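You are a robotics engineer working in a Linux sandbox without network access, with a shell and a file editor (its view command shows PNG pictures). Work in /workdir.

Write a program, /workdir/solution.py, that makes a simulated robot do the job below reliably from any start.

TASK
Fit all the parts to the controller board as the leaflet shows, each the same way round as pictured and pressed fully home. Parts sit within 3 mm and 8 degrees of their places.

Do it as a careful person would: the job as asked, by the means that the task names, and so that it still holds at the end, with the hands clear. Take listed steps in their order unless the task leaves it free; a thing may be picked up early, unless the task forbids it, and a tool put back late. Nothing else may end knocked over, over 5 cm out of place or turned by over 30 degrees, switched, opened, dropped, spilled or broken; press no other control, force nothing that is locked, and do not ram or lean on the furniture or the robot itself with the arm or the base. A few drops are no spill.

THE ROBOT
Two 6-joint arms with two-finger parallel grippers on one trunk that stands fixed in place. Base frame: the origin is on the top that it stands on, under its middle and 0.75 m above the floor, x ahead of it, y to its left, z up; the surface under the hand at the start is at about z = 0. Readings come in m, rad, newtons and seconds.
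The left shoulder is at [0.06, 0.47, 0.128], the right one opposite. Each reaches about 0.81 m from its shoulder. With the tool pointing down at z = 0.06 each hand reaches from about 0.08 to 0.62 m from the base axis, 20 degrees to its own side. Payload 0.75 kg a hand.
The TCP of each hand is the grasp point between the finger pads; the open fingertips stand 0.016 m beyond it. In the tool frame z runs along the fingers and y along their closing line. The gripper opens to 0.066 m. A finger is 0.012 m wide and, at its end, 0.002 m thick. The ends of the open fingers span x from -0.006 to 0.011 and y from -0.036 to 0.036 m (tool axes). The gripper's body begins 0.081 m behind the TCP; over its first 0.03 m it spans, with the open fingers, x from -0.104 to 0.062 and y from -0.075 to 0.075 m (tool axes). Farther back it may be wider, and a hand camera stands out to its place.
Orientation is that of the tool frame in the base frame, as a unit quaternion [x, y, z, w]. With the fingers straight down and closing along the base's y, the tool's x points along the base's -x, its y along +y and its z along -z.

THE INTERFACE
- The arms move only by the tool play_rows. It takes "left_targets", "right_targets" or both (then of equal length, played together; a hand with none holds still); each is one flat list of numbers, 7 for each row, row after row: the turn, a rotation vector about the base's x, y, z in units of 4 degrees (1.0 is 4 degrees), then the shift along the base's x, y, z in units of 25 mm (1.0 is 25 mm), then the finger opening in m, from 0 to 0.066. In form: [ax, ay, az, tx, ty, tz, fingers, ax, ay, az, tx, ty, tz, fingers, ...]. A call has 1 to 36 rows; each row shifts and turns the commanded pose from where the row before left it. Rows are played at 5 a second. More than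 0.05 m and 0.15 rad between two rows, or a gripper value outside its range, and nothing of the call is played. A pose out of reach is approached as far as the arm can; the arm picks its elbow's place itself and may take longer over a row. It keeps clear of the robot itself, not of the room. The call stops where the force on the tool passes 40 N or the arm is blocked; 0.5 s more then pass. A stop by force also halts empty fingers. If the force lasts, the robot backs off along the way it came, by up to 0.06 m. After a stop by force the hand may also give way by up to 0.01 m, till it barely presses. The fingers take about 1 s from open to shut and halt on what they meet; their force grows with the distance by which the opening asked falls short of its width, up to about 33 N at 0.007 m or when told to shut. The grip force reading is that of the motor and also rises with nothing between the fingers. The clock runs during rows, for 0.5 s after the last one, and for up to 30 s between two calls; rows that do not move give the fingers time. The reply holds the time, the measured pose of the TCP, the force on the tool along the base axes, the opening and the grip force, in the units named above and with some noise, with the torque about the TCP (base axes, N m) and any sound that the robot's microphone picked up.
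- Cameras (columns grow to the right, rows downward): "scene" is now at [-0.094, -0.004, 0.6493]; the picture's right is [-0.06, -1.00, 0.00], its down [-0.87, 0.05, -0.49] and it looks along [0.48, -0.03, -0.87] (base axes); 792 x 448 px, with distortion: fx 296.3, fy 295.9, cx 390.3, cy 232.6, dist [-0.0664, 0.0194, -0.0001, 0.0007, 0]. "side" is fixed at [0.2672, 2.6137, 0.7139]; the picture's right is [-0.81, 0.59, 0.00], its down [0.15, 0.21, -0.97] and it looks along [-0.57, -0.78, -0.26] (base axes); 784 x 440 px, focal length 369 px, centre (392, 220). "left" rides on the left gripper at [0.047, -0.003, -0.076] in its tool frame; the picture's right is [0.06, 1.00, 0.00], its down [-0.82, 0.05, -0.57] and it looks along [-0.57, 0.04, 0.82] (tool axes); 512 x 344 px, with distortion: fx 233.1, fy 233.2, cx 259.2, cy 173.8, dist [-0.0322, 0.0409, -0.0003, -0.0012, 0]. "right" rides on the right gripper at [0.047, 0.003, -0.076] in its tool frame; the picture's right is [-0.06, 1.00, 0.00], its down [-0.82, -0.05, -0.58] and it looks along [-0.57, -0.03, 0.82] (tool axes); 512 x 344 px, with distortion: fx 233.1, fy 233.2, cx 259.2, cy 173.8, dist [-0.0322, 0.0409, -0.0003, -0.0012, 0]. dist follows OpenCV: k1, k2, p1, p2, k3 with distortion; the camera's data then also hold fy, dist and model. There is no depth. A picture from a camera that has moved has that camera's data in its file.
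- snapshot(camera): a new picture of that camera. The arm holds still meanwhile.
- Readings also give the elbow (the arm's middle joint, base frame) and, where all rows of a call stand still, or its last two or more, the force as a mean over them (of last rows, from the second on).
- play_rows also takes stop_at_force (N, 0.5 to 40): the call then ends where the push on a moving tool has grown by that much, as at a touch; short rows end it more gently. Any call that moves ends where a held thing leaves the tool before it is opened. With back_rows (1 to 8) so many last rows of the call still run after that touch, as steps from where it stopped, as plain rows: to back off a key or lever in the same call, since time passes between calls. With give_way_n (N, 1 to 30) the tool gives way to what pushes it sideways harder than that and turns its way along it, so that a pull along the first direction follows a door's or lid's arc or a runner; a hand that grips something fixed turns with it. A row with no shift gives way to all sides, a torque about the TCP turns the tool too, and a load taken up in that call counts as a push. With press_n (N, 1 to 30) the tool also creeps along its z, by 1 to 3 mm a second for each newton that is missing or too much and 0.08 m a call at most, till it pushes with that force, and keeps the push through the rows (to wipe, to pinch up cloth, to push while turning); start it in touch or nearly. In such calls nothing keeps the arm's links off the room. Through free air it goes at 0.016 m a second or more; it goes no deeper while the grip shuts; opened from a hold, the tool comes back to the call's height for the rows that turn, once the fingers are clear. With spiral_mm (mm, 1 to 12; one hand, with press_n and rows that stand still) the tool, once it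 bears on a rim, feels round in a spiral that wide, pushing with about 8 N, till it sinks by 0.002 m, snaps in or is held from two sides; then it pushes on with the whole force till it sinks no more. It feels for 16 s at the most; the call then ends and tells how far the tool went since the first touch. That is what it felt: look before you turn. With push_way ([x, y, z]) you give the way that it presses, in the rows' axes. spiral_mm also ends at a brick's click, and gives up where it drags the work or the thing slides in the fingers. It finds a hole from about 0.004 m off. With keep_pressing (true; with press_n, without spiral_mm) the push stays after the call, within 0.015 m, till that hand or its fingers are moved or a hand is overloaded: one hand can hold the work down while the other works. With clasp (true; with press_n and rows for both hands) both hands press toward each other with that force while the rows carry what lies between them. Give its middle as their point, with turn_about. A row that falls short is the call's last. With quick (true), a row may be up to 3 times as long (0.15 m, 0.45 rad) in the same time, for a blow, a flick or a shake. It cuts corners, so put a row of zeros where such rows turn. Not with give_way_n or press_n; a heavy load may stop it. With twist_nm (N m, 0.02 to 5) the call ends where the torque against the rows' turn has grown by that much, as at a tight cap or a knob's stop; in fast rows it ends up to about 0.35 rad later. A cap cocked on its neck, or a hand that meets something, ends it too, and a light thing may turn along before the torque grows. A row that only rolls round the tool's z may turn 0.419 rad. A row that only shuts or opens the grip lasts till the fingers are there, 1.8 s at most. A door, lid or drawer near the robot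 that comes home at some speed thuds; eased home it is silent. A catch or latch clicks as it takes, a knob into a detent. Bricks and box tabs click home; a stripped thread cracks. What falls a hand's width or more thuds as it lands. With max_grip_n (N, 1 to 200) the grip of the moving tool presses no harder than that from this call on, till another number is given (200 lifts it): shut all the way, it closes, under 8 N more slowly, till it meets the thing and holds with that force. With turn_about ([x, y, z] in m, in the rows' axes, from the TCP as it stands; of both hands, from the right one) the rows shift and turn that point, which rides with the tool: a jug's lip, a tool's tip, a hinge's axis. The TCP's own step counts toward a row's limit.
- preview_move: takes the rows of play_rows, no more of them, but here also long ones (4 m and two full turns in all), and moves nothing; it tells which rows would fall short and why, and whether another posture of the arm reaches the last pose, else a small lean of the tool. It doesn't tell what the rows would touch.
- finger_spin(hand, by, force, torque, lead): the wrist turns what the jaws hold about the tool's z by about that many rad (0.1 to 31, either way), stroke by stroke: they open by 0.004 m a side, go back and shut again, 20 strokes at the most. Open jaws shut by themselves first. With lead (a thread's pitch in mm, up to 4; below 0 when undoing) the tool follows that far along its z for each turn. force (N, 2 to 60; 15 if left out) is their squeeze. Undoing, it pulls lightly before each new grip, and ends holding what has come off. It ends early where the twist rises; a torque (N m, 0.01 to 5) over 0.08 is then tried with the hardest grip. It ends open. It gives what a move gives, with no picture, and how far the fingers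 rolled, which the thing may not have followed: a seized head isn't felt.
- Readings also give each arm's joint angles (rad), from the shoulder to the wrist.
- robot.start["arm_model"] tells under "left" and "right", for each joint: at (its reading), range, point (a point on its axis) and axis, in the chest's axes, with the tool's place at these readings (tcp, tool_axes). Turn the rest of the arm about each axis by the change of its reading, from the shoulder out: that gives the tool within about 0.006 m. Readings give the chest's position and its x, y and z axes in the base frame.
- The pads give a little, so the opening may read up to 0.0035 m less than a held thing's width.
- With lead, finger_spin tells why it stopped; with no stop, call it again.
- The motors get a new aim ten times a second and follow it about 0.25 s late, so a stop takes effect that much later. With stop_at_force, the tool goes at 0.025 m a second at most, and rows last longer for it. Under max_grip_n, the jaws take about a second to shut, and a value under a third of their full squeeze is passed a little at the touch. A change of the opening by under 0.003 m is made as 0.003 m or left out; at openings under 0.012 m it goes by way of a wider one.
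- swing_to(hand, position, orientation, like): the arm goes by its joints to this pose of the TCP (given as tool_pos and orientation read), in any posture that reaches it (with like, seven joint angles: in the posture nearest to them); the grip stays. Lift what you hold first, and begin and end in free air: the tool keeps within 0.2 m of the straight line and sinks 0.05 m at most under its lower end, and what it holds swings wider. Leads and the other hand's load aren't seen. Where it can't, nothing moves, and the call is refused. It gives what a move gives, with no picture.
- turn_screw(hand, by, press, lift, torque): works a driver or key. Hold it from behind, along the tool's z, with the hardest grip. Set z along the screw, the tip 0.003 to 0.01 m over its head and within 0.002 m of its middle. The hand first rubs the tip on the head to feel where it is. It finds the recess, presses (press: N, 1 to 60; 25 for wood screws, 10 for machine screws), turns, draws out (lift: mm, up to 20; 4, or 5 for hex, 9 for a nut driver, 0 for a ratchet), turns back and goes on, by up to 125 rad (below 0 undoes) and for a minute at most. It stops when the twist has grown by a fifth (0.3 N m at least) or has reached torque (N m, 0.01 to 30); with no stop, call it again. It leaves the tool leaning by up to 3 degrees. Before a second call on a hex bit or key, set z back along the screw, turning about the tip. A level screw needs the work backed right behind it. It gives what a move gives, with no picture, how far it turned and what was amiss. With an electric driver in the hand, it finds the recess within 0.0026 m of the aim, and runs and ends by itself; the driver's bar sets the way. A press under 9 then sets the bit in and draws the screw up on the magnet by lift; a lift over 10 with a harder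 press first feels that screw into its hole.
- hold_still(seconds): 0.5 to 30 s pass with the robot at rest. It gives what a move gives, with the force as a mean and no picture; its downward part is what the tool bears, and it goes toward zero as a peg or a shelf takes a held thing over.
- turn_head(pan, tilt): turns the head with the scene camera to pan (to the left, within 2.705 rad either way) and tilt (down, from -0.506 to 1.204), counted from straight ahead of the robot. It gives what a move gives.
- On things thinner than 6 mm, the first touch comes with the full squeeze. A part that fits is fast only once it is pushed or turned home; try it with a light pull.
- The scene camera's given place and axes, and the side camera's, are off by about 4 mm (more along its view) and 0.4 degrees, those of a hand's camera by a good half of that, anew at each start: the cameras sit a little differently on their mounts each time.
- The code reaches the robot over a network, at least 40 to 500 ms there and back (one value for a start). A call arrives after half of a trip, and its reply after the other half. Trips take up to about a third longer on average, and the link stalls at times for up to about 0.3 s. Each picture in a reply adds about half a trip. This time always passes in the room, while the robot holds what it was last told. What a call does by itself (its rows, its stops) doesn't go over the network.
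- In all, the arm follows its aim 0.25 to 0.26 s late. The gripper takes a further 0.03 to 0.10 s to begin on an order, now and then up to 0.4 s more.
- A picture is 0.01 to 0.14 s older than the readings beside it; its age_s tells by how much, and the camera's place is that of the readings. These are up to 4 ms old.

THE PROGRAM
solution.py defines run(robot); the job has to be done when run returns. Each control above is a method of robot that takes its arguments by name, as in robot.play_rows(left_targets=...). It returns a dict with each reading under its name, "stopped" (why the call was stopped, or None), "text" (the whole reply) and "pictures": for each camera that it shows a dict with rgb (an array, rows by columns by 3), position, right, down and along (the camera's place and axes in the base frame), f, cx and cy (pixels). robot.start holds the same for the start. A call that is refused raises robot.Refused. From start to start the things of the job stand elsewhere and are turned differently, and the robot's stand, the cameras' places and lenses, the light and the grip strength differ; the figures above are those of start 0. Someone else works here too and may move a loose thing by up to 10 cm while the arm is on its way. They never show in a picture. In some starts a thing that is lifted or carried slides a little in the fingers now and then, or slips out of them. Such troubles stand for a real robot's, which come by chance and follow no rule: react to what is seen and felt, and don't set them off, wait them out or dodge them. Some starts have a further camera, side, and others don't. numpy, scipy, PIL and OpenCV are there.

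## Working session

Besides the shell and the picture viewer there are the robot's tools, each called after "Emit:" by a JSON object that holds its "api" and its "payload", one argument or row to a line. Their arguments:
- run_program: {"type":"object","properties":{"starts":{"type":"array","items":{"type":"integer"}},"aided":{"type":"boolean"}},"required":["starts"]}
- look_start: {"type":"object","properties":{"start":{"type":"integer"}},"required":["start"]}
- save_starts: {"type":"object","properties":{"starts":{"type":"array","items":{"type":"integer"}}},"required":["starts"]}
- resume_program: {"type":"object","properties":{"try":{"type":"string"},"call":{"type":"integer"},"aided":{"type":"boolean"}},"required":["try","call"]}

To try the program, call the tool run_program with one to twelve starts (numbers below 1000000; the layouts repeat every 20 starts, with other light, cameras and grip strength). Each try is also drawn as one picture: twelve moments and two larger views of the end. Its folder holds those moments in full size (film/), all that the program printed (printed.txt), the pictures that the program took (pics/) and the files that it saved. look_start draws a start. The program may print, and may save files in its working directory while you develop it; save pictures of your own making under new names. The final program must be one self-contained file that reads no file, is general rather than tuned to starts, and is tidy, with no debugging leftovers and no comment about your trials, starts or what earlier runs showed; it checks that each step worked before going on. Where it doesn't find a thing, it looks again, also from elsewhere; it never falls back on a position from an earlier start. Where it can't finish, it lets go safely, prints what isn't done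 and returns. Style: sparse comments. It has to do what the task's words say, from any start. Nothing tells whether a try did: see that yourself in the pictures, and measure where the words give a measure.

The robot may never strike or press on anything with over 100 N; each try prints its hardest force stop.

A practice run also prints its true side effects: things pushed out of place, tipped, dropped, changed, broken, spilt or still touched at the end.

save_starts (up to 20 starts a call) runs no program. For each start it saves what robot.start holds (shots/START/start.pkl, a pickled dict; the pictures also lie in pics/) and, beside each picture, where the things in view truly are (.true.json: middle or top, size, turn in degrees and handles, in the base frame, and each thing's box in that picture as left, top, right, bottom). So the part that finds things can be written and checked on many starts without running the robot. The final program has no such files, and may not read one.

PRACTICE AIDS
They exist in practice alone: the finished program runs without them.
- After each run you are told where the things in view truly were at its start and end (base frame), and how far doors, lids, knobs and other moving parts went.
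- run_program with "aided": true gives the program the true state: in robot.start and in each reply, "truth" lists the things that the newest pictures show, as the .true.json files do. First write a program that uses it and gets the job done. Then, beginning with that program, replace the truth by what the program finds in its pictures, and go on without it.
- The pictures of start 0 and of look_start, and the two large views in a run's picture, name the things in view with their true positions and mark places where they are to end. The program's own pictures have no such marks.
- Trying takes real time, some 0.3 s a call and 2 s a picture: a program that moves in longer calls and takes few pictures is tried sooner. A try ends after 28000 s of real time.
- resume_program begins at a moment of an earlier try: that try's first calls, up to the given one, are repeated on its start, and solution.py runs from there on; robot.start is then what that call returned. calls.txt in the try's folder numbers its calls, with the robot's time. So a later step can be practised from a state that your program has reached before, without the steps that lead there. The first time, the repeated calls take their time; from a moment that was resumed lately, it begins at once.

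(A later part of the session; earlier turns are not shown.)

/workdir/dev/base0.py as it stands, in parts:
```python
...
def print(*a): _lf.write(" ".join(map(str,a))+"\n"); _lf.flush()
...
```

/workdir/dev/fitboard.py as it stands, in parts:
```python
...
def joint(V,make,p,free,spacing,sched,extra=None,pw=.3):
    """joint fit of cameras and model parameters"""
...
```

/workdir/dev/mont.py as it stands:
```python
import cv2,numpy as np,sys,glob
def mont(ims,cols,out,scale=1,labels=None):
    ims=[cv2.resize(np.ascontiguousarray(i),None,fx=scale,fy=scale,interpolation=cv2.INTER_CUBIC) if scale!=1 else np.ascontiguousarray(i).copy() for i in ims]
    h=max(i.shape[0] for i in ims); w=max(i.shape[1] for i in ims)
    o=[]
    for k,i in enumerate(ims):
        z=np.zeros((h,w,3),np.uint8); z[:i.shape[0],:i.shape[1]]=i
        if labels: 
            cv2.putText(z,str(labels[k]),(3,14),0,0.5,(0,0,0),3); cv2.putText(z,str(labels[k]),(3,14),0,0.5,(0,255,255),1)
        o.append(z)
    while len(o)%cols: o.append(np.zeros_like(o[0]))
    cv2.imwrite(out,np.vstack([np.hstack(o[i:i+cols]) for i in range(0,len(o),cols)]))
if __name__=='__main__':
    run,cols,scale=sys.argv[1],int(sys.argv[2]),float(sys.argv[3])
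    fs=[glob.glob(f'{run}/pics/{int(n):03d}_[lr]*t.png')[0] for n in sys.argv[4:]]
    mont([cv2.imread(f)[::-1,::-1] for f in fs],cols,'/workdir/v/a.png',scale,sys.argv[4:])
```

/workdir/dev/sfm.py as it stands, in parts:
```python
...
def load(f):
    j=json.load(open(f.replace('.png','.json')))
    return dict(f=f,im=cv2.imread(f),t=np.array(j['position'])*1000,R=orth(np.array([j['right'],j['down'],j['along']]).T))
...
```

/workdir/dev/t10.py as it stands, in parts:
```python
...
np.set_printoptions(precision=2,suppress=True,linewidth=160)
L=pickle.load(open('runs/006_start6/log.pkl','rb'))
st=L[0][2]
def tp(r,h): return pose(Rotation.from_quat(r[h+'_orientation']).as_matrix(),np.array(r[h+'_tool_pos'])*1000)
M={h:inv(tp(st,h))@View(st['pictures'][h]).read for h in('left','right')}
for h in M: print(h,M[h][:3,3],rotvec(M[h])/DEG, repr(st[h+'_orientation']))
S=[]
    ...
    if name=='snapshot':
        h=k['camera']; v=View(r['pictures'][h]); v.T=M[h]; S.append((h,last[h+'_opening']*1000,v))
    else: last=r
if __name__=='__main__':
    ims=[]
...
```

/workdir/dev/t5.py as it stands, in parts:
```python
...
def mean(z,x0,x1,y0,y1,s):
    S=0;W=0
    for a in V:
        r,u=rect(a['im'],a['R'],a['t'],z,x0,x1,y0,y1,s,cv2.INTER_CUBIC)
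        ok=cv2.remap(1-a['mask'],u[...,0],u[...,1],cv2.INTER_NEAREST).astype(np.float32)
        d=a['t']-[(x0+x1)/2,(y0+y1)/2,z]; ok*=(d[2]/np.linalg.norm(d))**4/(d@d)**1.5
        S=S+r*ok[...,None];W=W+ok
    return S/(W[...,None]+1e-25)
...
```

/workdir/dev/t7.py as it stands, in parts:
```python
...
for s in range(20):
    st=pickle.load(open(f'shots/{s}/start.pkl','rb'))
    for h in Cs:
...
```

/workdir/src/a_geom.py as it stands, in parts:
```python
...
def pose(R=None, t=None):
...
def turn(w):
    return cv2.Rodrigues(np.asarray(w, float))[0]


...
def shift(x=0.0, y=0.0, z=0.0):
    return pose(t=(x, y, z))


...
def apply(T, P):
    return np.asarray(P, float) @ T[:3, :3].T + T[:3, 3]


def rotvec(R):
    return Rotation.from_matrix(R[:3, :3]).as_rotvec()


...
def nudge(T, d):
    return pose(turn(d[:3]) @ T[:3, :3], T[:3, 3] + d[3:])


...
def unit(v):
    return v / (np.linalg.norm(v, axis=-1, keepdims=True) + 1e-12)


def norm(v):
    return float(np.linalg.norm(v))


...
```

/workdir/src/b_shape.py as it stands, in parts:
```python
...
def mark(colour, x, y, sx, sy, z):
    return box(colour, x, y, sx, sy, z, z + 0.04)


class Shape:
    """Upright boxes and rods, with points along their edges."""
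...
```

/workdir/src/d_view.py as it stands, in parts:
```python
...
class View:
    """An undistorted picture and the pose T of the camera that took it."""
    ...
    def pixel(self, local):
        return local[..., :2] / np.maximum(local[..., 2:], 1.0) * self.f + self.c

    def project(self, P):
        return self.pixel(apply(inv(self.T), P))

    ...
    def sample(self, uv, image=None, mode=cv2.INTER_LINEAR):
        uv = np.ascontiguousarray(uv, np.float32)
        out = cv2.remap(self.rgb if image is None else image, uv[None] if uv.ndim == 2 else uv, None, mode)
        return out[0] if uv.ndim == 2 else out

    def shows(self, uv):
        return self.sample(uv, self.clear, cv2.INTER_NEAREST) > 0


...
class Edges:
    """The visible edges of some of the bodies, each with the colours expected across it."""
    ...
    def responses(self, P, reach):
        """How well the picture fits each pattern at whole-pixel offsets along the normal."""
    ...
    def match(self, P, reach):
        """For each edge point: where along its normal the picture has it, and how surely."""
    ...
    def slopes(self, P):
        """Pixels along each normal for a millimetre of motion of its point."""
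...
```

View /workdir/v/a.png

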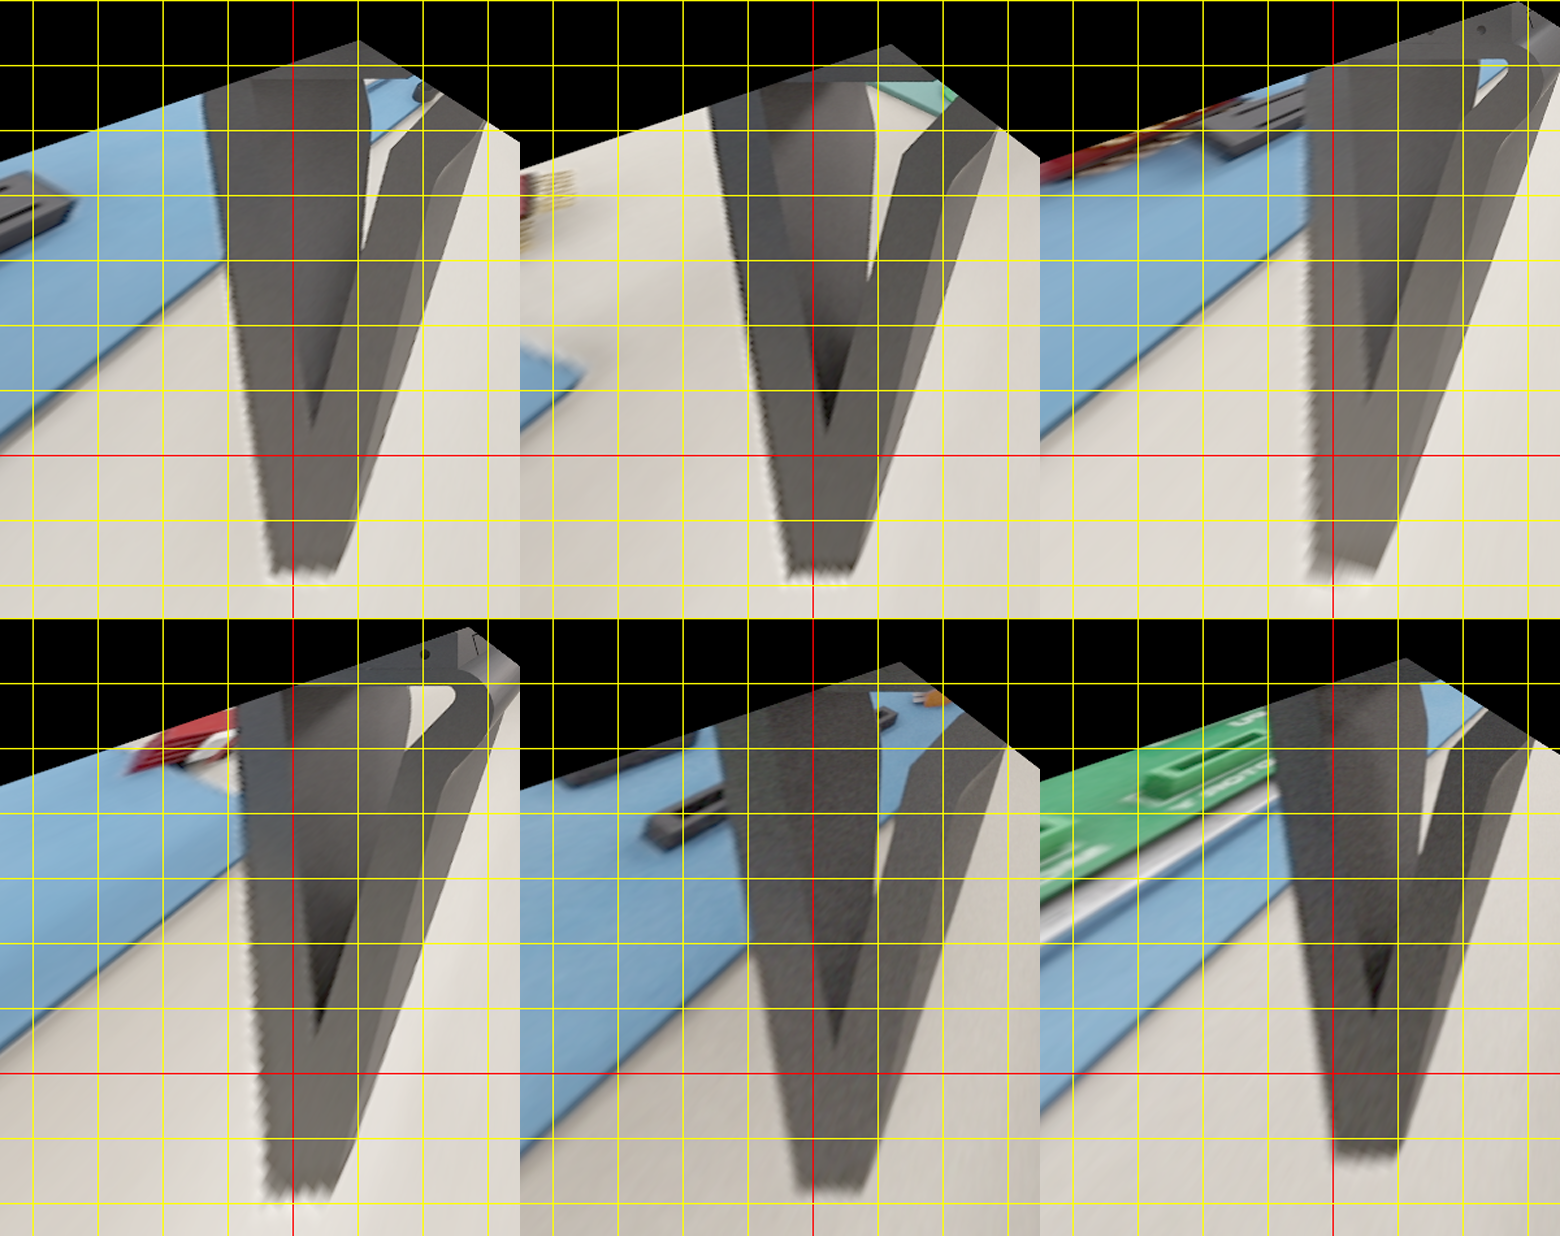

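```bash
cd /workdir; export OMP_NUM_THREADS=1; cat > dev/fitfinger.py <<'E'
exec(open('dev/t10.py').read().split("if __name__")[0])
from scipy.optimize import least_squares
Ms={'left':[],'right':[]}; ST=[]
for s in range(20):
    st=pickle.load(open(f'shots/{s}/start.pkl','rb'))
    for h in Ms:
        v=View(st['pictures'][h]); Ms[h].append(inv(tp(st,h))@v.read); ST.append((h,st[h+'_opening']*1000,v,s))
for h in Ms:
    g=np.array([gap(m,Ms[h][0]) for m in Ms[h]]); M[h]=nudge(Ms[h][0],g.mean(0)); print(h,M[h][:3,3],rotvec(M[h])/DEG,g.std(0)*[57,57,57,1,1,1])
cams=[(h,6) for h in M]+[(h,s) for h,o,v,s in ST if s!=6]
obs=[(cams.index((h,6)),o,v) for h,o,v in S[:7]+S[14:] if o>4]+[(cams.index((h,s)),o,v) for h,o,v,s in ST]
# A,B,B',C,D
def verts(p): return np.array([[p[0],p[1],p[2]],[p[3],p[1],p[2]],[p[3],p[4],p[2]],[p[5],p[6],-45],[p[7],p[8],-20]])
p=np.array([-3.5,0,16,6.5,2,-13,2,15,10.])
SEG=[(0,3,np.linspace(.05,1,16)),(0,1,np.linspace(.25,.75,4)),(2,4,np.linspace(.06,1,10))]
def pts(p,o):
    V=verts(p); P=[];Q=[]
    for s in(-1,1):
        W=(V+[0,o/2,0])*[1,s,1]
        for a,b,t in SEG: P.append(W[a]+t[:,None]*(W[b]-W[a])); Q.append(np.tile((W[b]-W[a])*s*(1 if b==3 else -1),(len(t),1)))
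    return np.vstack(P),np.vstack(Q)
d=np.zeros((len(cams),6))
for it,reach in enumerate([14,12,8,5,3,3]):
    TG=[]
    for c,o,v in obs:
        v.T=nudge(M[cams[c][0]],d[c]); P,Q=pts(p,o); uv=v.project(P); n=unit(v.project(P+.001*Q)-uv)@[[0,1],[-1,0]]
        st=np.arange(-reach-2,reach+2.1,.5); g=v.sample(uv[:,None]+n[:,None]*st[:,None]).mean(2); sl=g[:,4:]-g[:,:-4]
        sl*=g[:,:-4]<np.percentile(g[:,0],50)+40
        k=sl[:,2:-2].argmax(1)+2; i=np.arange(len(k)); win=np.stack([sl[i,k+j] for j in range(-2,3)],1).clip(0); 
        off=st[2:-2][k]+(win@np.arange(-2,3)*.5)/(win.sum(1)+1e-6); w=(sl[i,k]>12)*v.shows(uv)*1.
        TG.append((n,np.sum(uv*n,1)+off,w))
    def f(x):
        p,d=x[:9],x[9:].reshape(-1,6); R=[(d/[.004,.004,.004,1.5,1.5,1.5]).ravel()*.3,[(p[1])*.1,(p[4]-p[1]-2)*1]]
        for (c,o,v),(n,t,w) in zip(obs,TG):
            v.T=nudge(M[cams[c][0]],d[c]); R.append(w*(np.sum(v.project(pts(p,o)[0])*n,1)-t))
        return np.concatenate(R)
    r=least_squares(f,np.r_[p,d.ravel()],loss='soft_l1',f_scale=.5,max_nfev=6,x_scale='jac'); p,d=r.x[:9],r.x[9:].reshape(-1,6)
    print(it,p,np.median(np.abs(r.fun[r.fun!=0])),d.std(0)*[57,57,57,1,1,1],flush=True)
pickle.dump((p,d,cams,M),open('dev/finger.pkl','wb'))
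ims=[]
for j in (0,3,8,14,20,31):
    c,o,v=obs[j]; v.T=nudge(M[cams[c][0]],d[c]); im=cv2.resize(v.rgb,None,fx=2,fy=2).clip(0,255).astype('uint8')[...,::-1].copy()
    for u in v.project(pts(p,o)[0]): cv2.circle(im,tuple(((u+.5)*32-8).astype(int)),20,(0,255,255),-1,cv2.LINE_AA,4)
    ims.append(im[200:,200:800])
mont(ims,3,'v/a.png')
E
time python3 dev/fitfinger.py
```

```text
left [ 46.25  -2.48 -75.66] [-28.1  -26.46  83.77] [0.001, 1.0, 0.004, -0.005]
right [ 47.39   3.62 -75.68] [-26.83 -28.66  90.34] [-0.003, 1.0, -0.005, -0.006]
left [ 46.64  -2.68 -75.81] [-28.06 -26.42  83.62] [0.06 0.07 0.08 0.69 0.83 0.14]
right [ 47.1    3.14 -75.65] [-26.84 -28.56  90.23] [0.05 0.06 0.07 0.66 0.64 0.17]
0 [ -3.49   0.04  16.14   6.75   2.75 -13.26   1.91  15.32  11.08] 1.828528053617191 [0.26 0.26 0.22 1.21 1.35 1.56]
1 [ -3.47   0.07  16.08   6.75   2.76 -13.45   1.84  15.39  11.31] 1.3645688194853989 [0.23 0.41 0.26 1.27 1.44 1.8 ]
2 [ -3.23   0.28  15.53   6.65   2.45 -14.4    1.58  15.62  12.18] 0.648462333698534 [0.3  0.7  0.3  1.34 1.4  1.85]
3 [ -3.08   0.41  15.4    6.67   2.53 -14.97   1.58  15.62  12.5 ] 0.32449097733278265 [0.31 0.65 0.26 1.55 1.37 2.63]
4 [ -2.97   0.49  15.62   6.7    2.61 -15.64   1.92  15.46  13.47] 0.1909584417997614 [0.28 0.46 0.23 1.95 1.47 2.8 ]
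5 [ -2.98   0.49  15.62   6.7    2.62 -15.64   1.92  15.46  13.48] 0.1790582704418 [0.28 0.45 0.24 1.99 1.44 2.79]
real	1m0.907s
user	0m59.095s
sys	0m2.028s
```

View /workdir/v/a.png

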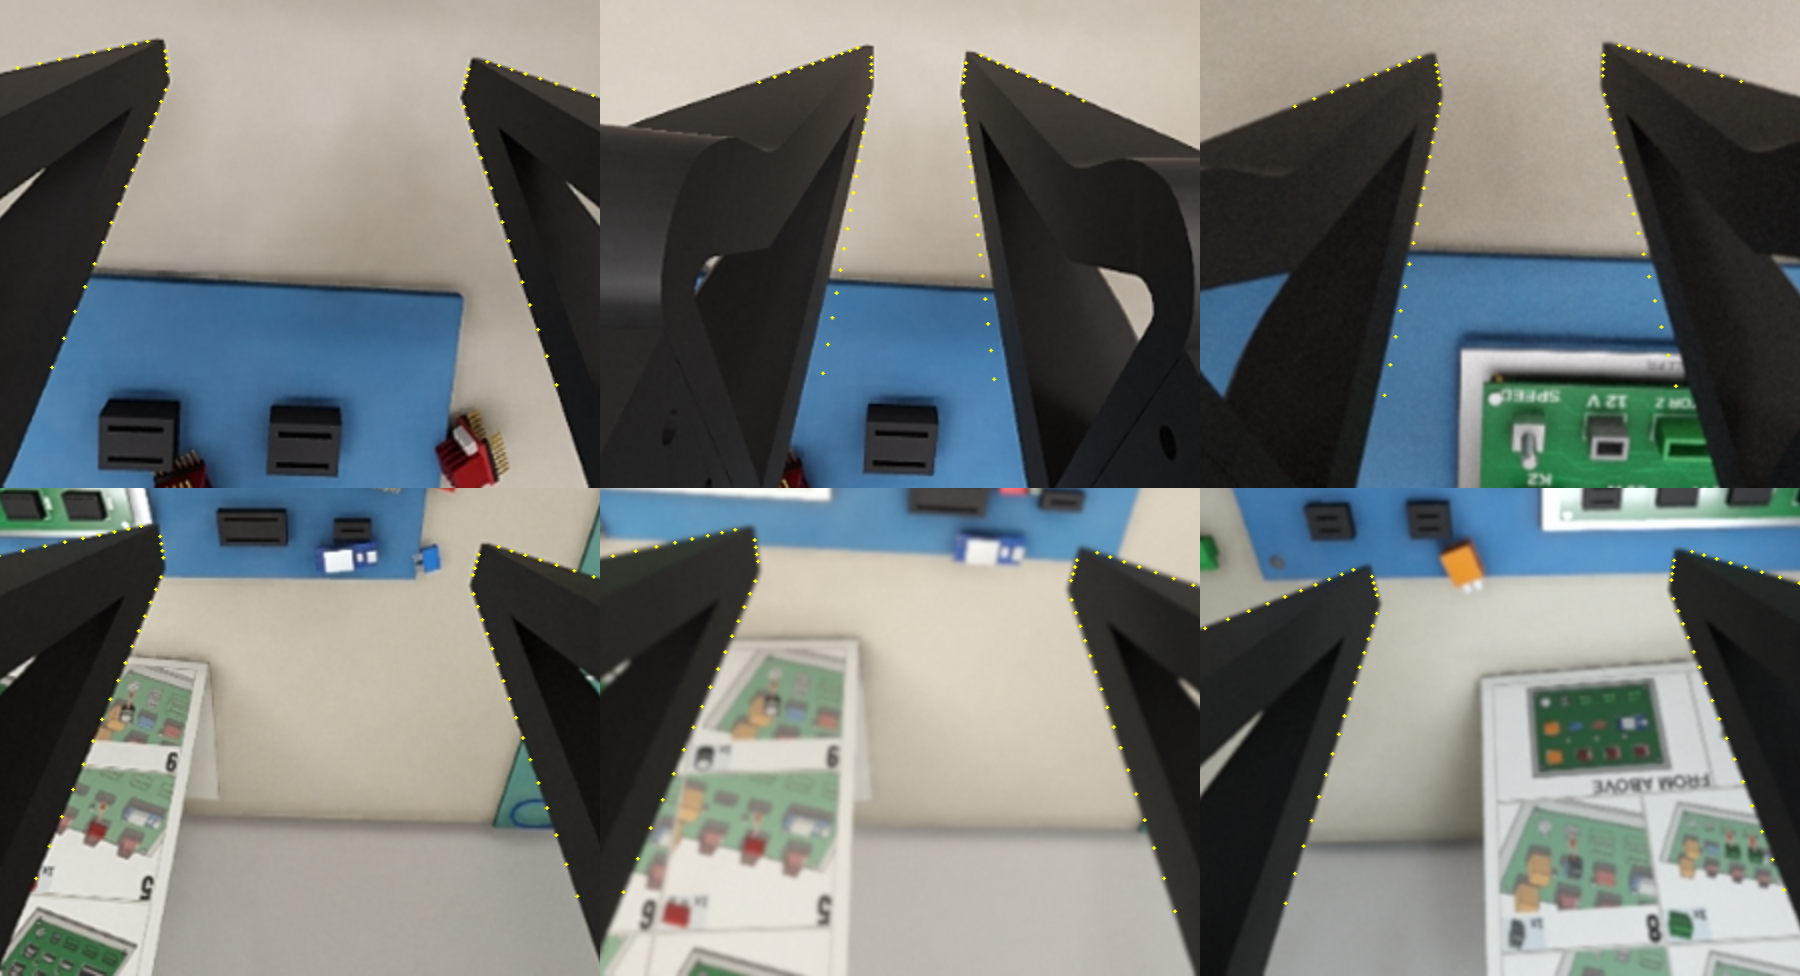

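```bash
cd /workdir; export OMP_NUM_THREADS=1; sed -i 's/p=np.array(\[-3.5,0,16,6.5,2,-13,2,15,10.\])/p=np.array([-3,0,15.8,6.7,2.3,-19.5,4.6,15.4,13.4])/; s/\[14,12,8,5,3,3\]/[14,12,8,5,3,3]/; s/,max_nfev=6/,max_nfev=10/; s/f_scale=.5/f_scale=reach\/5/' dev/fitfinger.py; time python3 dev/fitfinger.py; python3 - <<'E'
exec(open('dev/t10.py').read().split("if __name__")[0])
for name,k,r in L:
    if name=='snapshot':
        h=k['camera']; m=inv(tp(last,h))@View(r['pictures'][h]).read; print(h,gap(m,M[h])*[57,57,57,1,1,1])
    else: last=r
E
```

```text
left [ 46.25  -2.48 -75.66] [-28.1  -26.46  83.77] [0.001, 1.0, 0.004, -0.005]
right [ 47.39   3.62 -75.68] [-26.83 -28.66  90.34] [-0.003, 1.0, -0.005, -0.006]
left [ 46.64  -2.68 -75.81] [-28.06 -26.42  83.62] [0.06 0.07 0.08 0.69 0.83 0.14]
right [ 47.1    3.14 -75.65] [-26.84 -28.56  90.23] [0.05 0.06 0.07 0.66 0.64 0.17]
0 [ -2.62   0.27  15.74   7.01   3.18 -20.33   4.43  15.63  14.4 ] 0.4141873270923067 [0.34 0.59 0.29 1.17 0.53 1.69]
1 [ -1.41  -0.02  15.75   8.37   1.54 -24.48   6.48  15.32  17.86] 0.17193414059379872 [0.27 0.22 0.25 2.07 1.51 1.98]
2 [ -1.71   0.15  15.98   8.14   1.8  -23.65   6.14  15.22  17.97] 0.1401841024601822 [0.15 0.18 0.15 1.99 1.32 2.03]
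3 [ -1.62   0.13  15.84   8.14   1.88 -23.62   6.15  15.27  17.8 ] 0.12622640987709133 [0.15 0.16 0.16 1.99 1.3  2.02]
4 [ -1.56   0.12  15.8    8.19   1.91 -23.56   6.15  15.32  17.79] 0.12416575178789913 [0.15 0.14 0.16 1.99 1.29 2.02]
5 [ -1.55   0.12  15.81   8.2    1.9  -23.56   6.15  15.35  17.72] 0.12646535933075143 [0.15 0.13 0.16 1.98 1.3  2.03]
left [ 46.25  -2.48 -75.66] [-28.1  -26.46  83.77] [0.001, 1.0, 0.004, -0.005]
right [ 47.39   3.62 -75.68] [-26.83 -28.66  90.34] [-0.003, 1.0, -0.005, -0.006]
left [-0.03 -0.05  0.07 -0.01  0.17 -0.48]
left [ 0.05 -0.04 -0.02  0.19  0.26 -0.18]
left [ 0.07 -0.11  0.02  0.32  0.33 -0.21]
left [-0.02  0.02 -0.03  0.17  0.29 -0.31]
left [ 0.01 -0.01  0.02  0.14  0.06 -0.31]
left [ 0.02 -0.02  0.03  0.1   0.16 -0.22]
left [ 0.02 -0.02  0.03  0.14  0.16 -0.31]
left [-0.09  0.04  0.06  0.32  0.17 -0.59]
left [ 0.01 -0.04 -0.03  0.38  0.08 -0.55]
left [-0.04 -0.01 -0.02  0.11  0.07 -0.45]
left [-0.07 -0.02 -0.03 -0.15  0.17 -0.35]
left [-0.07 -0.02 -0.02 -0.2   0.17 -0.48]
left [-0.07 -0.02 -0.02 -0.24  0.17 -0.39]
left [ 0.07 -0.02 -0.1  -0.11  0.38 -0.44]
right [-0.09  0.06 -0.02 -0.1   0.22  0.08]
right [-0.1   0.07 -0.   -0.27 -0.09  0.24]
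right [-0.05  0.05 -0.07 -0.22 -0.12  0.15]
right [-0.12  0.    0.   -0.12 -0.1   0.33]
right [-0.03  0.05 -0.05 -0.27  0.04  0.24]
right [-0.21 -0.01  0.02  0.09 -0.    0.1 ]
right [-0.01  0.05 -0.01  0.03  0.21  0.06]
real	1m54.486s
user	1m53.078s
sys	0m1.613s
```

View /workdir/v/a.png

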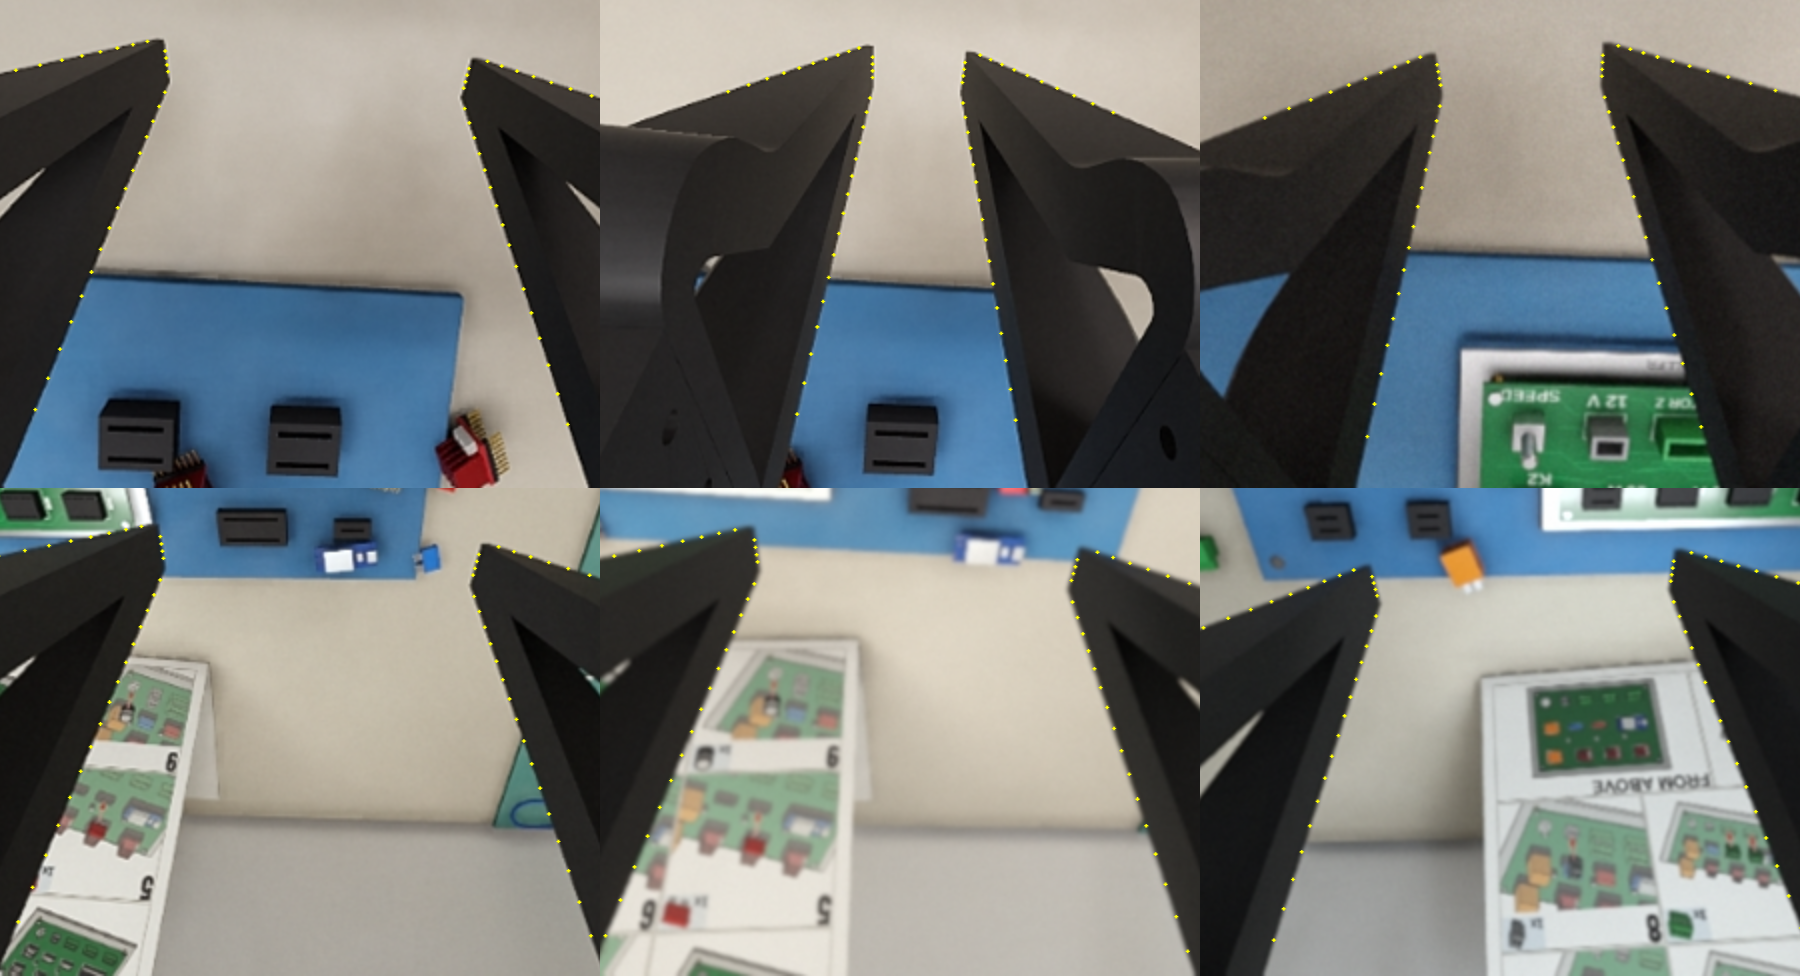

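```bash
cd /workdir; export OMP_NUM_THREADS=1; cat > src/c_model.py <<'E'
# ---------------------------------------------------------------- the kit
# Everything is reckoned in the board's frame: x to the right, y away from the robot, z up
# from the table. A part's own frame has its origin where it meets the top of its socket.

MAT, PCB = 6.0, 22.4
SOCKETS = dict(  # colour, length, width, height, openings (y, length, width)
    processor=("black", 44.0, 20.6, 8.4, [(-7.62, 38.0, 1.2), (7.62, 38.0, 1.2)]),
    driver=("black", 23.0, 18.0, 8.4, [(-6.35, 19.0, 1.2), (6.35, 19.0, 1.2)]),
    relay=("black", 21.6, 18.0, 10.0, [(-4, 12.6, 1.3), (4, 12.6, 1.3)]),
    fuse=("black", 22.0, 7.5, 9.0, [(0, 15.0, 1.3)]),
    terminal=("green", 23.6, 10.0, 10.0, [(0, 20.0, 6.3)]),
    power=("grey", 13.6, 10.0, 10.0, [(0, 9.9, 6.3)]))
PLACES = [  # in the leaflet's order
    ("processor", -55, 0), ("driver", -62, 43.1), ("driver", -20, 43.1), ("driver", 22, 43.1),
    ("relay", 66, 43.1), ("relay", 66, 0), ("red fuse", -5, 0), ("blue fuse", 30, 0),
    ("terminal", -66, -42.1), ("terminal", -28, -42.1), ("terminal", 10, -42.1),
    ("power", 42, -42.1), ("knob", 72.1, -42.1)]
HOLDERS = [
    ("processor", -171, 63.5), ("driver", -171, 9.2), ("driver", -171, -45.1),
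    ("fuse", -233.4, 63.5), ("fuse", -233.4, 9.2), ("driver", -233.4, -45.1),
    ("relay", 171, 63.5), ("terminal", 171, 9.2), ("terminal", 171, -45.1),
    ("relay", 233.4, 63.5), ("terminal", 233.4, 9.2), ("power", 233.4, -45.1)]


def kit_solids():
    solids = [box("table", 0, 0, 3000, 3000, -9, 0), box("mat", 0, 0.9, 580, 210, 0, MAT),
              box("metal", 0, 0.9, 199, 139, MAT, 13.3), box("pcb", 0, 0.9, 180.2, 122.1, PCB - 1.6, PCB),
              box("metal", 72.1, -42.1, 12, 12, PCB, PCB + 6), rod("metal", 72.1, -42.1, 5.7, PCB + 6, 38.8)]
    for name, x, y in PLACES[:-1]:
        colour, sx, sy, height, openings = SOCKETS[name.split()[-1]]
        inside = dict(black="hole", green="pit", grey="shadow")[colour]
        solids.append(box(colour, x, y, sx, sy, PCB, PCB + height))
        solids += [mark(inside, x, y + dy, a, b, PCB + height) for dy, a, b in openings]
        for s in (-1, 1):
            solids += [mark("silk", x + s * (sx / 2 + 1), y, 0.6, sy + 2, PCB),
                       mark("silk", x, y + s * (sy / 2 + 1), sx + 2, 0.6, PCB)]
    for name, x, y in HOLDERS:
        _, sx, sy, _, openings = SOCKETS[name]
        solids.append(box("black", x, y, sx + 4, sy + 4, MAT, MAT + 9.8))
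        solids += [mark("hole", x, y + dy, a + 0.5, b + 0.5, MAT + 9.8) for dy, a, b in openings]
    for x in (-41, 1, 44):
        solids += [rod("black", x, 20.1, 6.3, PCB, PCB + 7), rod("metal", x, 20.1, 5.3, PCB + 7, PCB + 7.1)]
    for a in (-1, 1):
        for b in (-1, 1):
            solids += [rod("metal", 85.2 * a, 0.9 + 56.1 * b, 5, PCB, PCB + 1.9),
                       rod("metal", 278 * a, 0.9 + 93 * b, 9, MAT, MAT + 0.5)]
    return solids


KIT = Shape(kit_solids(), 4)
E
cat > src/e_fit.py <<'E'
# ---------------------------------------------------------------- fitting poses to pictures

def stiffness(degrees, millimetres, axes=np.eye(3)):
    """How firmly a pose is believed, given its spread about and along some axes."""
    A = np.kron(np.eye(2), axes)
    return A @ np.diag(np.r_[np.ones(3) * degrees * DEG, np.ones(3) * millimetres] ** -2.0) @ A.T


class Fit:
    """Moves the frame T, and some bodies with it, till their edges lie on those in the views."""

    def __init__(self, views, bodies, chosen, T, prior, reaches, belief=None, most=700):
        belief = T if belief is None else belief
        rides = {b: inv(T) @ bodies[b][1] for b in chosen}
        moved = np.inf
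        for step, reach in enumerate(reaches):
            if moved > 1.5:
                now = [(shape, T @ rides[b] if b in rides else P) for b, (shape, P) in enumerate(bodies)]
                edges = [Edges(v, now, chosen, learn=step > 0, most=most) for v in views]
                edges = [(E, apply(inv(T), E.P)) for E in edges if E.count > 3]
                moved = np.inf if step == 0 else 0
            rows = [(np.zeros((0, 6)), np.zeros(0), np.zeros(0), np.zeros(0))]
            for E, local in edges:
                P = apply(T, local)
                found, sure = E.match(P, reach)
                s = E.slopes(P)
                rows.append((np.c_[np.cross(P - T[:3, 3], s), s], found - np.sum(E.view.project(P) * E.normal, 1),
                             sure, np.minimum(E.contrast / 20, 1)))
            J, miss, sure, plain = map(np.concatenate, zip(*rows))
            d, off = np.zeros(6), gap(belief, T)
            for width in (0.8 * reach, 0.5 * reach, 0.3 * reach):
                w = sure / (1 + ((miss - J @ d) / width) ** 2) ** 2
                self.information = J.T @ (J * w[:, None]) / (0.25 * reach) ** 2
                d = np.linalg.solve(self.information + prior, J.T @ (w * miss) / (0.25 * reach) ** 2 + prior @ off)
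            T = nudge(T, d)
            moved += np.abs(J @ d).max(initial=0)
        self.T, self.count = T, len(miss)
        self.support = float(np.sum(sure * np.exp(-(miss - J @ d) ** 2)))
        self.quality = self.support / (plain.sum() + 3)


def best_shift(edges, reach):
    """The shift in pixels that lays most edges on the picture's."""
    _, fit, strength = edges.responses(edges.P, 2 * reach)
    good = ((fit.clip(0.45) - 0.45) * strength / (strength + 10)).astype(np.float32)
    good = cv2.GaussianBlur(good, (9, 1), 0.7 + reach / 15)
    shifts = np.mgrid[-reach:reach + 1, -reach:reach + 1].reshape(2, -1)
    k = np.rint(edges.normal @ shifts).astype(int) + 2 * reach
    votes = np.take_along_axis(good, k, 1).sum(0) * (1 - 0.1 * np.sum(shifts ** 2, 0) / reach ** 2)
    return shifts[:, votes.argmax()]


def locate(view, bodies, chosen, degrees, millimetres, search=0):
    """Correct the camera's pose by the bodies that stand where they are known to."""
    tip = view.T @ shift(z=100)
    belief = tip
    if search:
        edges = Edges(view, bodies, chosen, most=400)
        if edges.count > 20:
            du, dv = best_shift(edges, search) / view.f
            view.T = view.T @ pose(turn([dv, -du, 0]))
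            tip = view.T @ shift(z=100)
    reaches = (8, 6, 4, 3, 2, 2) if search > 8 else (4, 3, 2, 2)
    fit = Fit([view], bodies, chosen, tip, stiffness(degrees, millimetres), reaches, tip @ inv(belief) @ tip)
    view.T = tip @ inv(fit.T) @ view.T
    return fit


E
cat > src/f_arm.py <<'E'
# ---------------------------------------------------------------- the arms

SHOULDER = dict(left=np.array([60, 470, 128.0]), right=np.array([60, -470, 128.0]))
AXES = np.array([EZ, EY, EY, EZ, EY, EZ])
LINKS = np.array([(0, 0, 0), (59.5, 0, 300), (0, 0, 300), (0, 0, 0), (0, 0, 0), (0, 0, 199.7)])
LOWEST = np.array([-3.05, -1.815, 0.035, -3.05, -1.83, -3.05])
HIGHEST = np.array([3.05, 1.22, 3.107, 3.05, 2.2, 3.05])


def forward(side, q):
    """The tool's pose in the base frame, and its turn and shift for a turn of each joint."""
    R, p, axes, points = np.eye(3), SHOULDER[side], [], []
    for axis, angle, link in zip(AXES, q, LINKS):
        axes.append(R @ axis)
        points.append(p)
        R = R @ turn(axis * angle)
        p = p + R @ link
    return pose(R, p), np.c_[axes, np.cross(axes, p - np.array(points))].T


def inverse(side, T):
    """Joint angles for a pose in the base frame, with the elbow up and the wrist bent down."""
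    w = T[:3, 3] - LINKS[5, 2] * T[:3, 2] - SHOULDER[side]
    upper, fore, kink = norm(LINKS[1]), LINKS[2, 2], np.arctan2(LINKS[1, 0], LINKS[1, 2])
    c = (w @ w - upper ** 2 - fore ** 2) / (2 * upper * fore)
    if abs(c) > 1:
        return None
    bend, waist = np.arccos(c), np.arctan2(w[1], w[0])
    lean = np.arctan2(norm(w[:2]), w[2]) - np.arctan2(fore * np.sin(bend), upper + fore * np.cos(bend)) - kink
    M = (turn(EZ * waist) @ turn(EY * (lean + bend + kink))).T @ T[:3, :3]
    return np.array([waist, lean, bend + kink, np.arctan2(M[1, 2], M[0, 2]),
                     np.arccos(M[2, 2].clip(-1, 1)), np.arctan2(M[2, 1], -M[2, 0])])


def nearest_angles(side, T, q):
    for _ in range(3):
        at, J = forward(side, q)
        W = np.array([200, 200, 200, 1, 1, 1.0])
        q = q + np.linalg.solve((J.T * W ** 2) @ J + np.eye(6), (J.T * W ** 2) @ gap(T, at))
    return q


# The finger on the tool's +y side, with y counted from half the opening.
TIP = np.array([3.3, 0, 15.8])
WEDGE = np.array([(-1.55, 0.1, 15.8), (8.2, 0.1, 15.8), (8.2, 1.9, 15.8), (-23.6, 6.15, -45), (15.35, 17.7, -20),
                  (-29.5, 7.8, -62), (22, 32, -52), (-25, 36, -62), (26, 6, -45)])
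KNUCKLE = np.array([(x, y, z) for y in (7, 32) for x, z in ((29, -49), (33.5, -53), (35, -58), (34, -70), (-27, -70))])
OUTLINE = [(3, 0, np.linspace(0, 0.95, 16)), (0, 1, np.linspace(0.25, 0.75, 4)), (2, 4, np.linspace(0.06, 1, 10))]


def both_fingers(points, opening):
    return [(points + EY * opening / 2) * (1, s, 1) for s in (-1, 1)]


def hide_fingers(view, mount, opening):
    covered = np.zeros_like(view.clear)
    for points in both_fingers(WEDGE, opening) + both_fingers(KNUCKLE, opening):
        hull = cv2.convexHull(np.rint(view.pixel(apply(inv(mount), points))).astype(np.int32))
        cv2.fillConvexPoly(covered, hull, 1)
    view.clear = view.clear & (1 - cv2.dilate(covered, np.ones((3, 3), np.uint8)))


def measure_mount(shots, nominal):
    """Where the camera sits on the gripper, from the fingers' outline in (view, opening) pairs."""
    P = np.vstack([WEDGE[a] + t[:, None] * (WEDGE[b] - WEDGE[a]) for a, b, t in OUTLINE])
    Q = np.vstack([WEDGE[a] + (t[:, None] - 0.001) * (WEDGE[b] - WEDGE[a]) for a, b, t in OUTLINE])
    mount, prior = nominal, stiffness(0.2, 2.0)
    for reach in (18, 12, 7, 4, 3, 3):
        H, g = prior.copy(), prior @ gap(nominal, mount)
        steps = np.arange(-reach - 2, reach + 2.1, 0.5)
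        for view, opening in shots:
            for s, p, q in zip((-1, 1), both_fingers(P, opening), both_fingers(Q, opening)):
                c = apply(inv(mount), p)
                uv = view.pixel(c)
                outward = s * unit(view.pixel(apply(inv(mount), q)) - uv) @ [[0, 1], [-1, 0]]
                grey = view.sample(uv[:, None] + outward[:, None] * steps[:, None]).mean(2)
                dark = np.minimum.accumulate(grey[:, ::-1], axis=1)[:, ::-1] ** 0.5
                rise = (dark[:, 4:] - dark[:, :-4]) * (grey[:, :-4] < np.median(grey[:, 0]) + 40)
                n, k = np.arange(len(p)), rise[:, 2:-2].argmax(1) + 2
                peak = np.stack([(grey[n, k + j + 4] - grey[n, k + j]).clip(1e-3) for j in range(-2, 3)], 1)
                miss = steps[k + 2] + peak @ np.arange(-1, 1.1, 0.5) / peak.sum(1)
                w = (rise[n, k] > 0.8) * view.shows(uv) / (1 + (miss / (0.4 * reach)) ** 2) / (0.2 * reach) ** 2
                m = outward * view.f / c[:, 2:]
                slope = np.c_[m, -np.sum(m * c[:, :2], 1) / c[:, 2]] @ mount[:3, :3].T
                J = np.c_[np.cross(slope, p - mount[:3, 3]), -slope]
                H += J.T @ (J * w[:, None])
                g += J.T @ (w * miss)
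        mount = nudge(mount, np.linalg.solve(H, g))
    return mount


E
cat > dev/lib.py <<'E'
import sys,pickle,glob,time,json; sys.path.insert(0,'/workdir/dev')
for f in sorted(glob.glob('/workdir/src/*.py')): exec(compile(open(f).read(),f,'exec'))
from mont import mont
np.set_printoptions(precision=2,suppress=True,linewidth=170)
def tp(r,h): return pose(Rotation.from_quat(r[h+'_orientation']).as_matrix(),np.array(r[h+'_tool_pos'])*1000)
def overlay(v,bodies,chosen,s=2,crop=None,mask=False,gamma=1):
    im=(255*(cv2.resize(v.rgb,None,fx=s,fy=s,interpolation=cv2.INTER_CUBIC).clip(0,255)/255)**gamma).astype(np.uint8)[...,::-1].copy()
    if mask: im[cv2.resize(v.clear,None,fx=s,fy=s,interpolation=cv2.INTER_NEAREST)==0,2]=160
    if chosen:
        E=Edges(v,bodies,chosen,learn=True,most=3000)
        if E.count:
            tg,w=E.match(E.P,2); uv=v.project(E.P); w=w*np.exp(-(tg-np.sum(uv*E.normal,1))**2)
            for i,u in enumerate(uv): cv2.circle(im,tuple(((u+.5)*s*16-8).astype(int)),12,(0,255,255) if w[i]>.15 else (255,0,255),-1,cv2.LINE_AA,4)
    if crop is not None:
        u=(v.project(np.array(crop[0],float))+.5)*s; im=cv2.getRectSubPix(im,(int(crop[1]*s),)*2,tuple(map(float,u)))
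    return im[::-1,::-1]
E
cat > dev/t11.py <<'E'
exec(open('/workdir/dev/lib.py').read())
p,d,cams,M=pickle.load(open('dev/finger.pkl','rb'))
for s in range(0,20,2):
    st=pickle.load(open(f'shots/{s}/start.pkl','rb'))
    for h in('left','right'):
        v=View(st['pictures'][h]); m=measure_mount([(v,st[h+'_opening']*1000)],M[h]); print(s,h,gap(m,M[h])*[57,57,57,1,1,1],d[cams.index((h,s))]*[57,57,57,1,1,1])
L=pickle.load(open('runs/006_start6/log.pkl','rb')); S=[]
for name,k,r in L:
    if name=='snapshot': h=k['camera']; S.append((View(r['pictures'][h]),last[h+'_opening']*1000))
    else: last=r
m=measure_mount([S[0],S[3]],M['left']); print(gap(m,M['left'])*[57,57,57,1,1,1])
for v,o in S[:7]: hide_fingers(v,m,o)
mont([overlay(S[i][0],[],[],1.3,mask=True,gamma=.5) for i in(0,1,2,3,4,6)],3,'v/a.png')
E
python3 dev/t11.py
```

```text
0 left [-0.22  0.03  0.02 -1.56  2.3   1.81] [-0.19  0.02  0.02 -1.53  2.32  1.98]
0 right [ 0.19  0.13 -0.05 -1.03  0.64  0.63] [ 0.28  0.3  -0.01 -1.15  0.8   0.4 ]
2 left [-0.15 -0.03  0.02  0.17 -1.42  0.97] [-0.21 -0.02 -0.01  0.18 -1.56  0.9 ]
2 right [ 0.15  0.07 -0.17  4.4   2.2  -1.25] [ 0.21  0.13 -0.12  4.3   2.33 -1.15]
4 left [ 0.02 -0.07 -0.24 -0.43  0.37  3.09] [-0.13 -0.18 -0.39 -0.33  0.01  3.46]
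4 right [-0.16 -0.03  0.12 -0.69  2.28  2.22] [-0.26 -0.01  0.07 -0.71  2.09  2.45]
6 left [-0.08  0.03 -0.1   1.52  0.01 -2.79] [-0.16  0.09 -0.18  1.48 -0.2  -2.74]
6 right [-0.04  0.15  0.03 -0.09 -0.63 -0.62] [-0.06  0.07  0.02  0.02 -0.67 -0.4 ]
8 left [ 0.04 -0.03 -0.24 -0.71  2.34  1.11] [ 0.1  -0.08 -0.22 -0.62  2.41  1.09]
8 right [-0.11 -0.1   0.11  0.16  0.63 -2.85] [-0.05 -0.13  0.14  0.19  0.75 -2.78]
10 left [-0.05  0.14 -0.01  3.48 -1.21 -2.2 ] [-0.07  0.17 -0.    3.43 -1.25 -2.15]
10 right [ 0.04 -0.13 -0.    2.12  1.28 -1.94] [ 0.07 -0.3   0.04  2.29  1.4  -1.74]
12 left [-0.14  0.    0.15  2.47 -0.81 -1.32] [-0.17  0.02  0.19  2.49 -0.79 -1.35]
12 right [-0.   -0.08 -0.01 -0.45  0.77  0.12] [ 0.02 -0.14  0.04 -0.39  0.87  0.21]
14 left [ 0.05  0.03 -0.16 -1.55  0.33  1.64] [ 0.01  0.14 -0.19 -1.66  0.21  1.63]
14 right [ 0.03 -0.11  0.06  0.52  1.14 -1.71] [ 0.06 -0.22  0.08  0.64  1.19 -1.51]
16 left [-0.09  0.06 -0.18  3.96 -0.78 -4.68] [-0.15  0.02 -0.27  3.99 -0.99 -4.51]
16 right [ 0.12 -0.02 -0.   -1.82 -3.27 -0.08] [ 0.14 -0.03  0.01 -1.81 -3.22 -0.09]
18 left [-0.01  0.02 -0.07  0.23 -0.23  0.97] [-0.05  0.05 -0.12  0.2  -0.34  0.96]
18 right [ 0.03  0.03 -0.13 -2.61  0.86  0.59] [ 0.06  0.06 -0.12 -2.63  0.92  0.52]
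[-0.12  0.07 -0.13  1.47 -0.1  -2.8 ]
```

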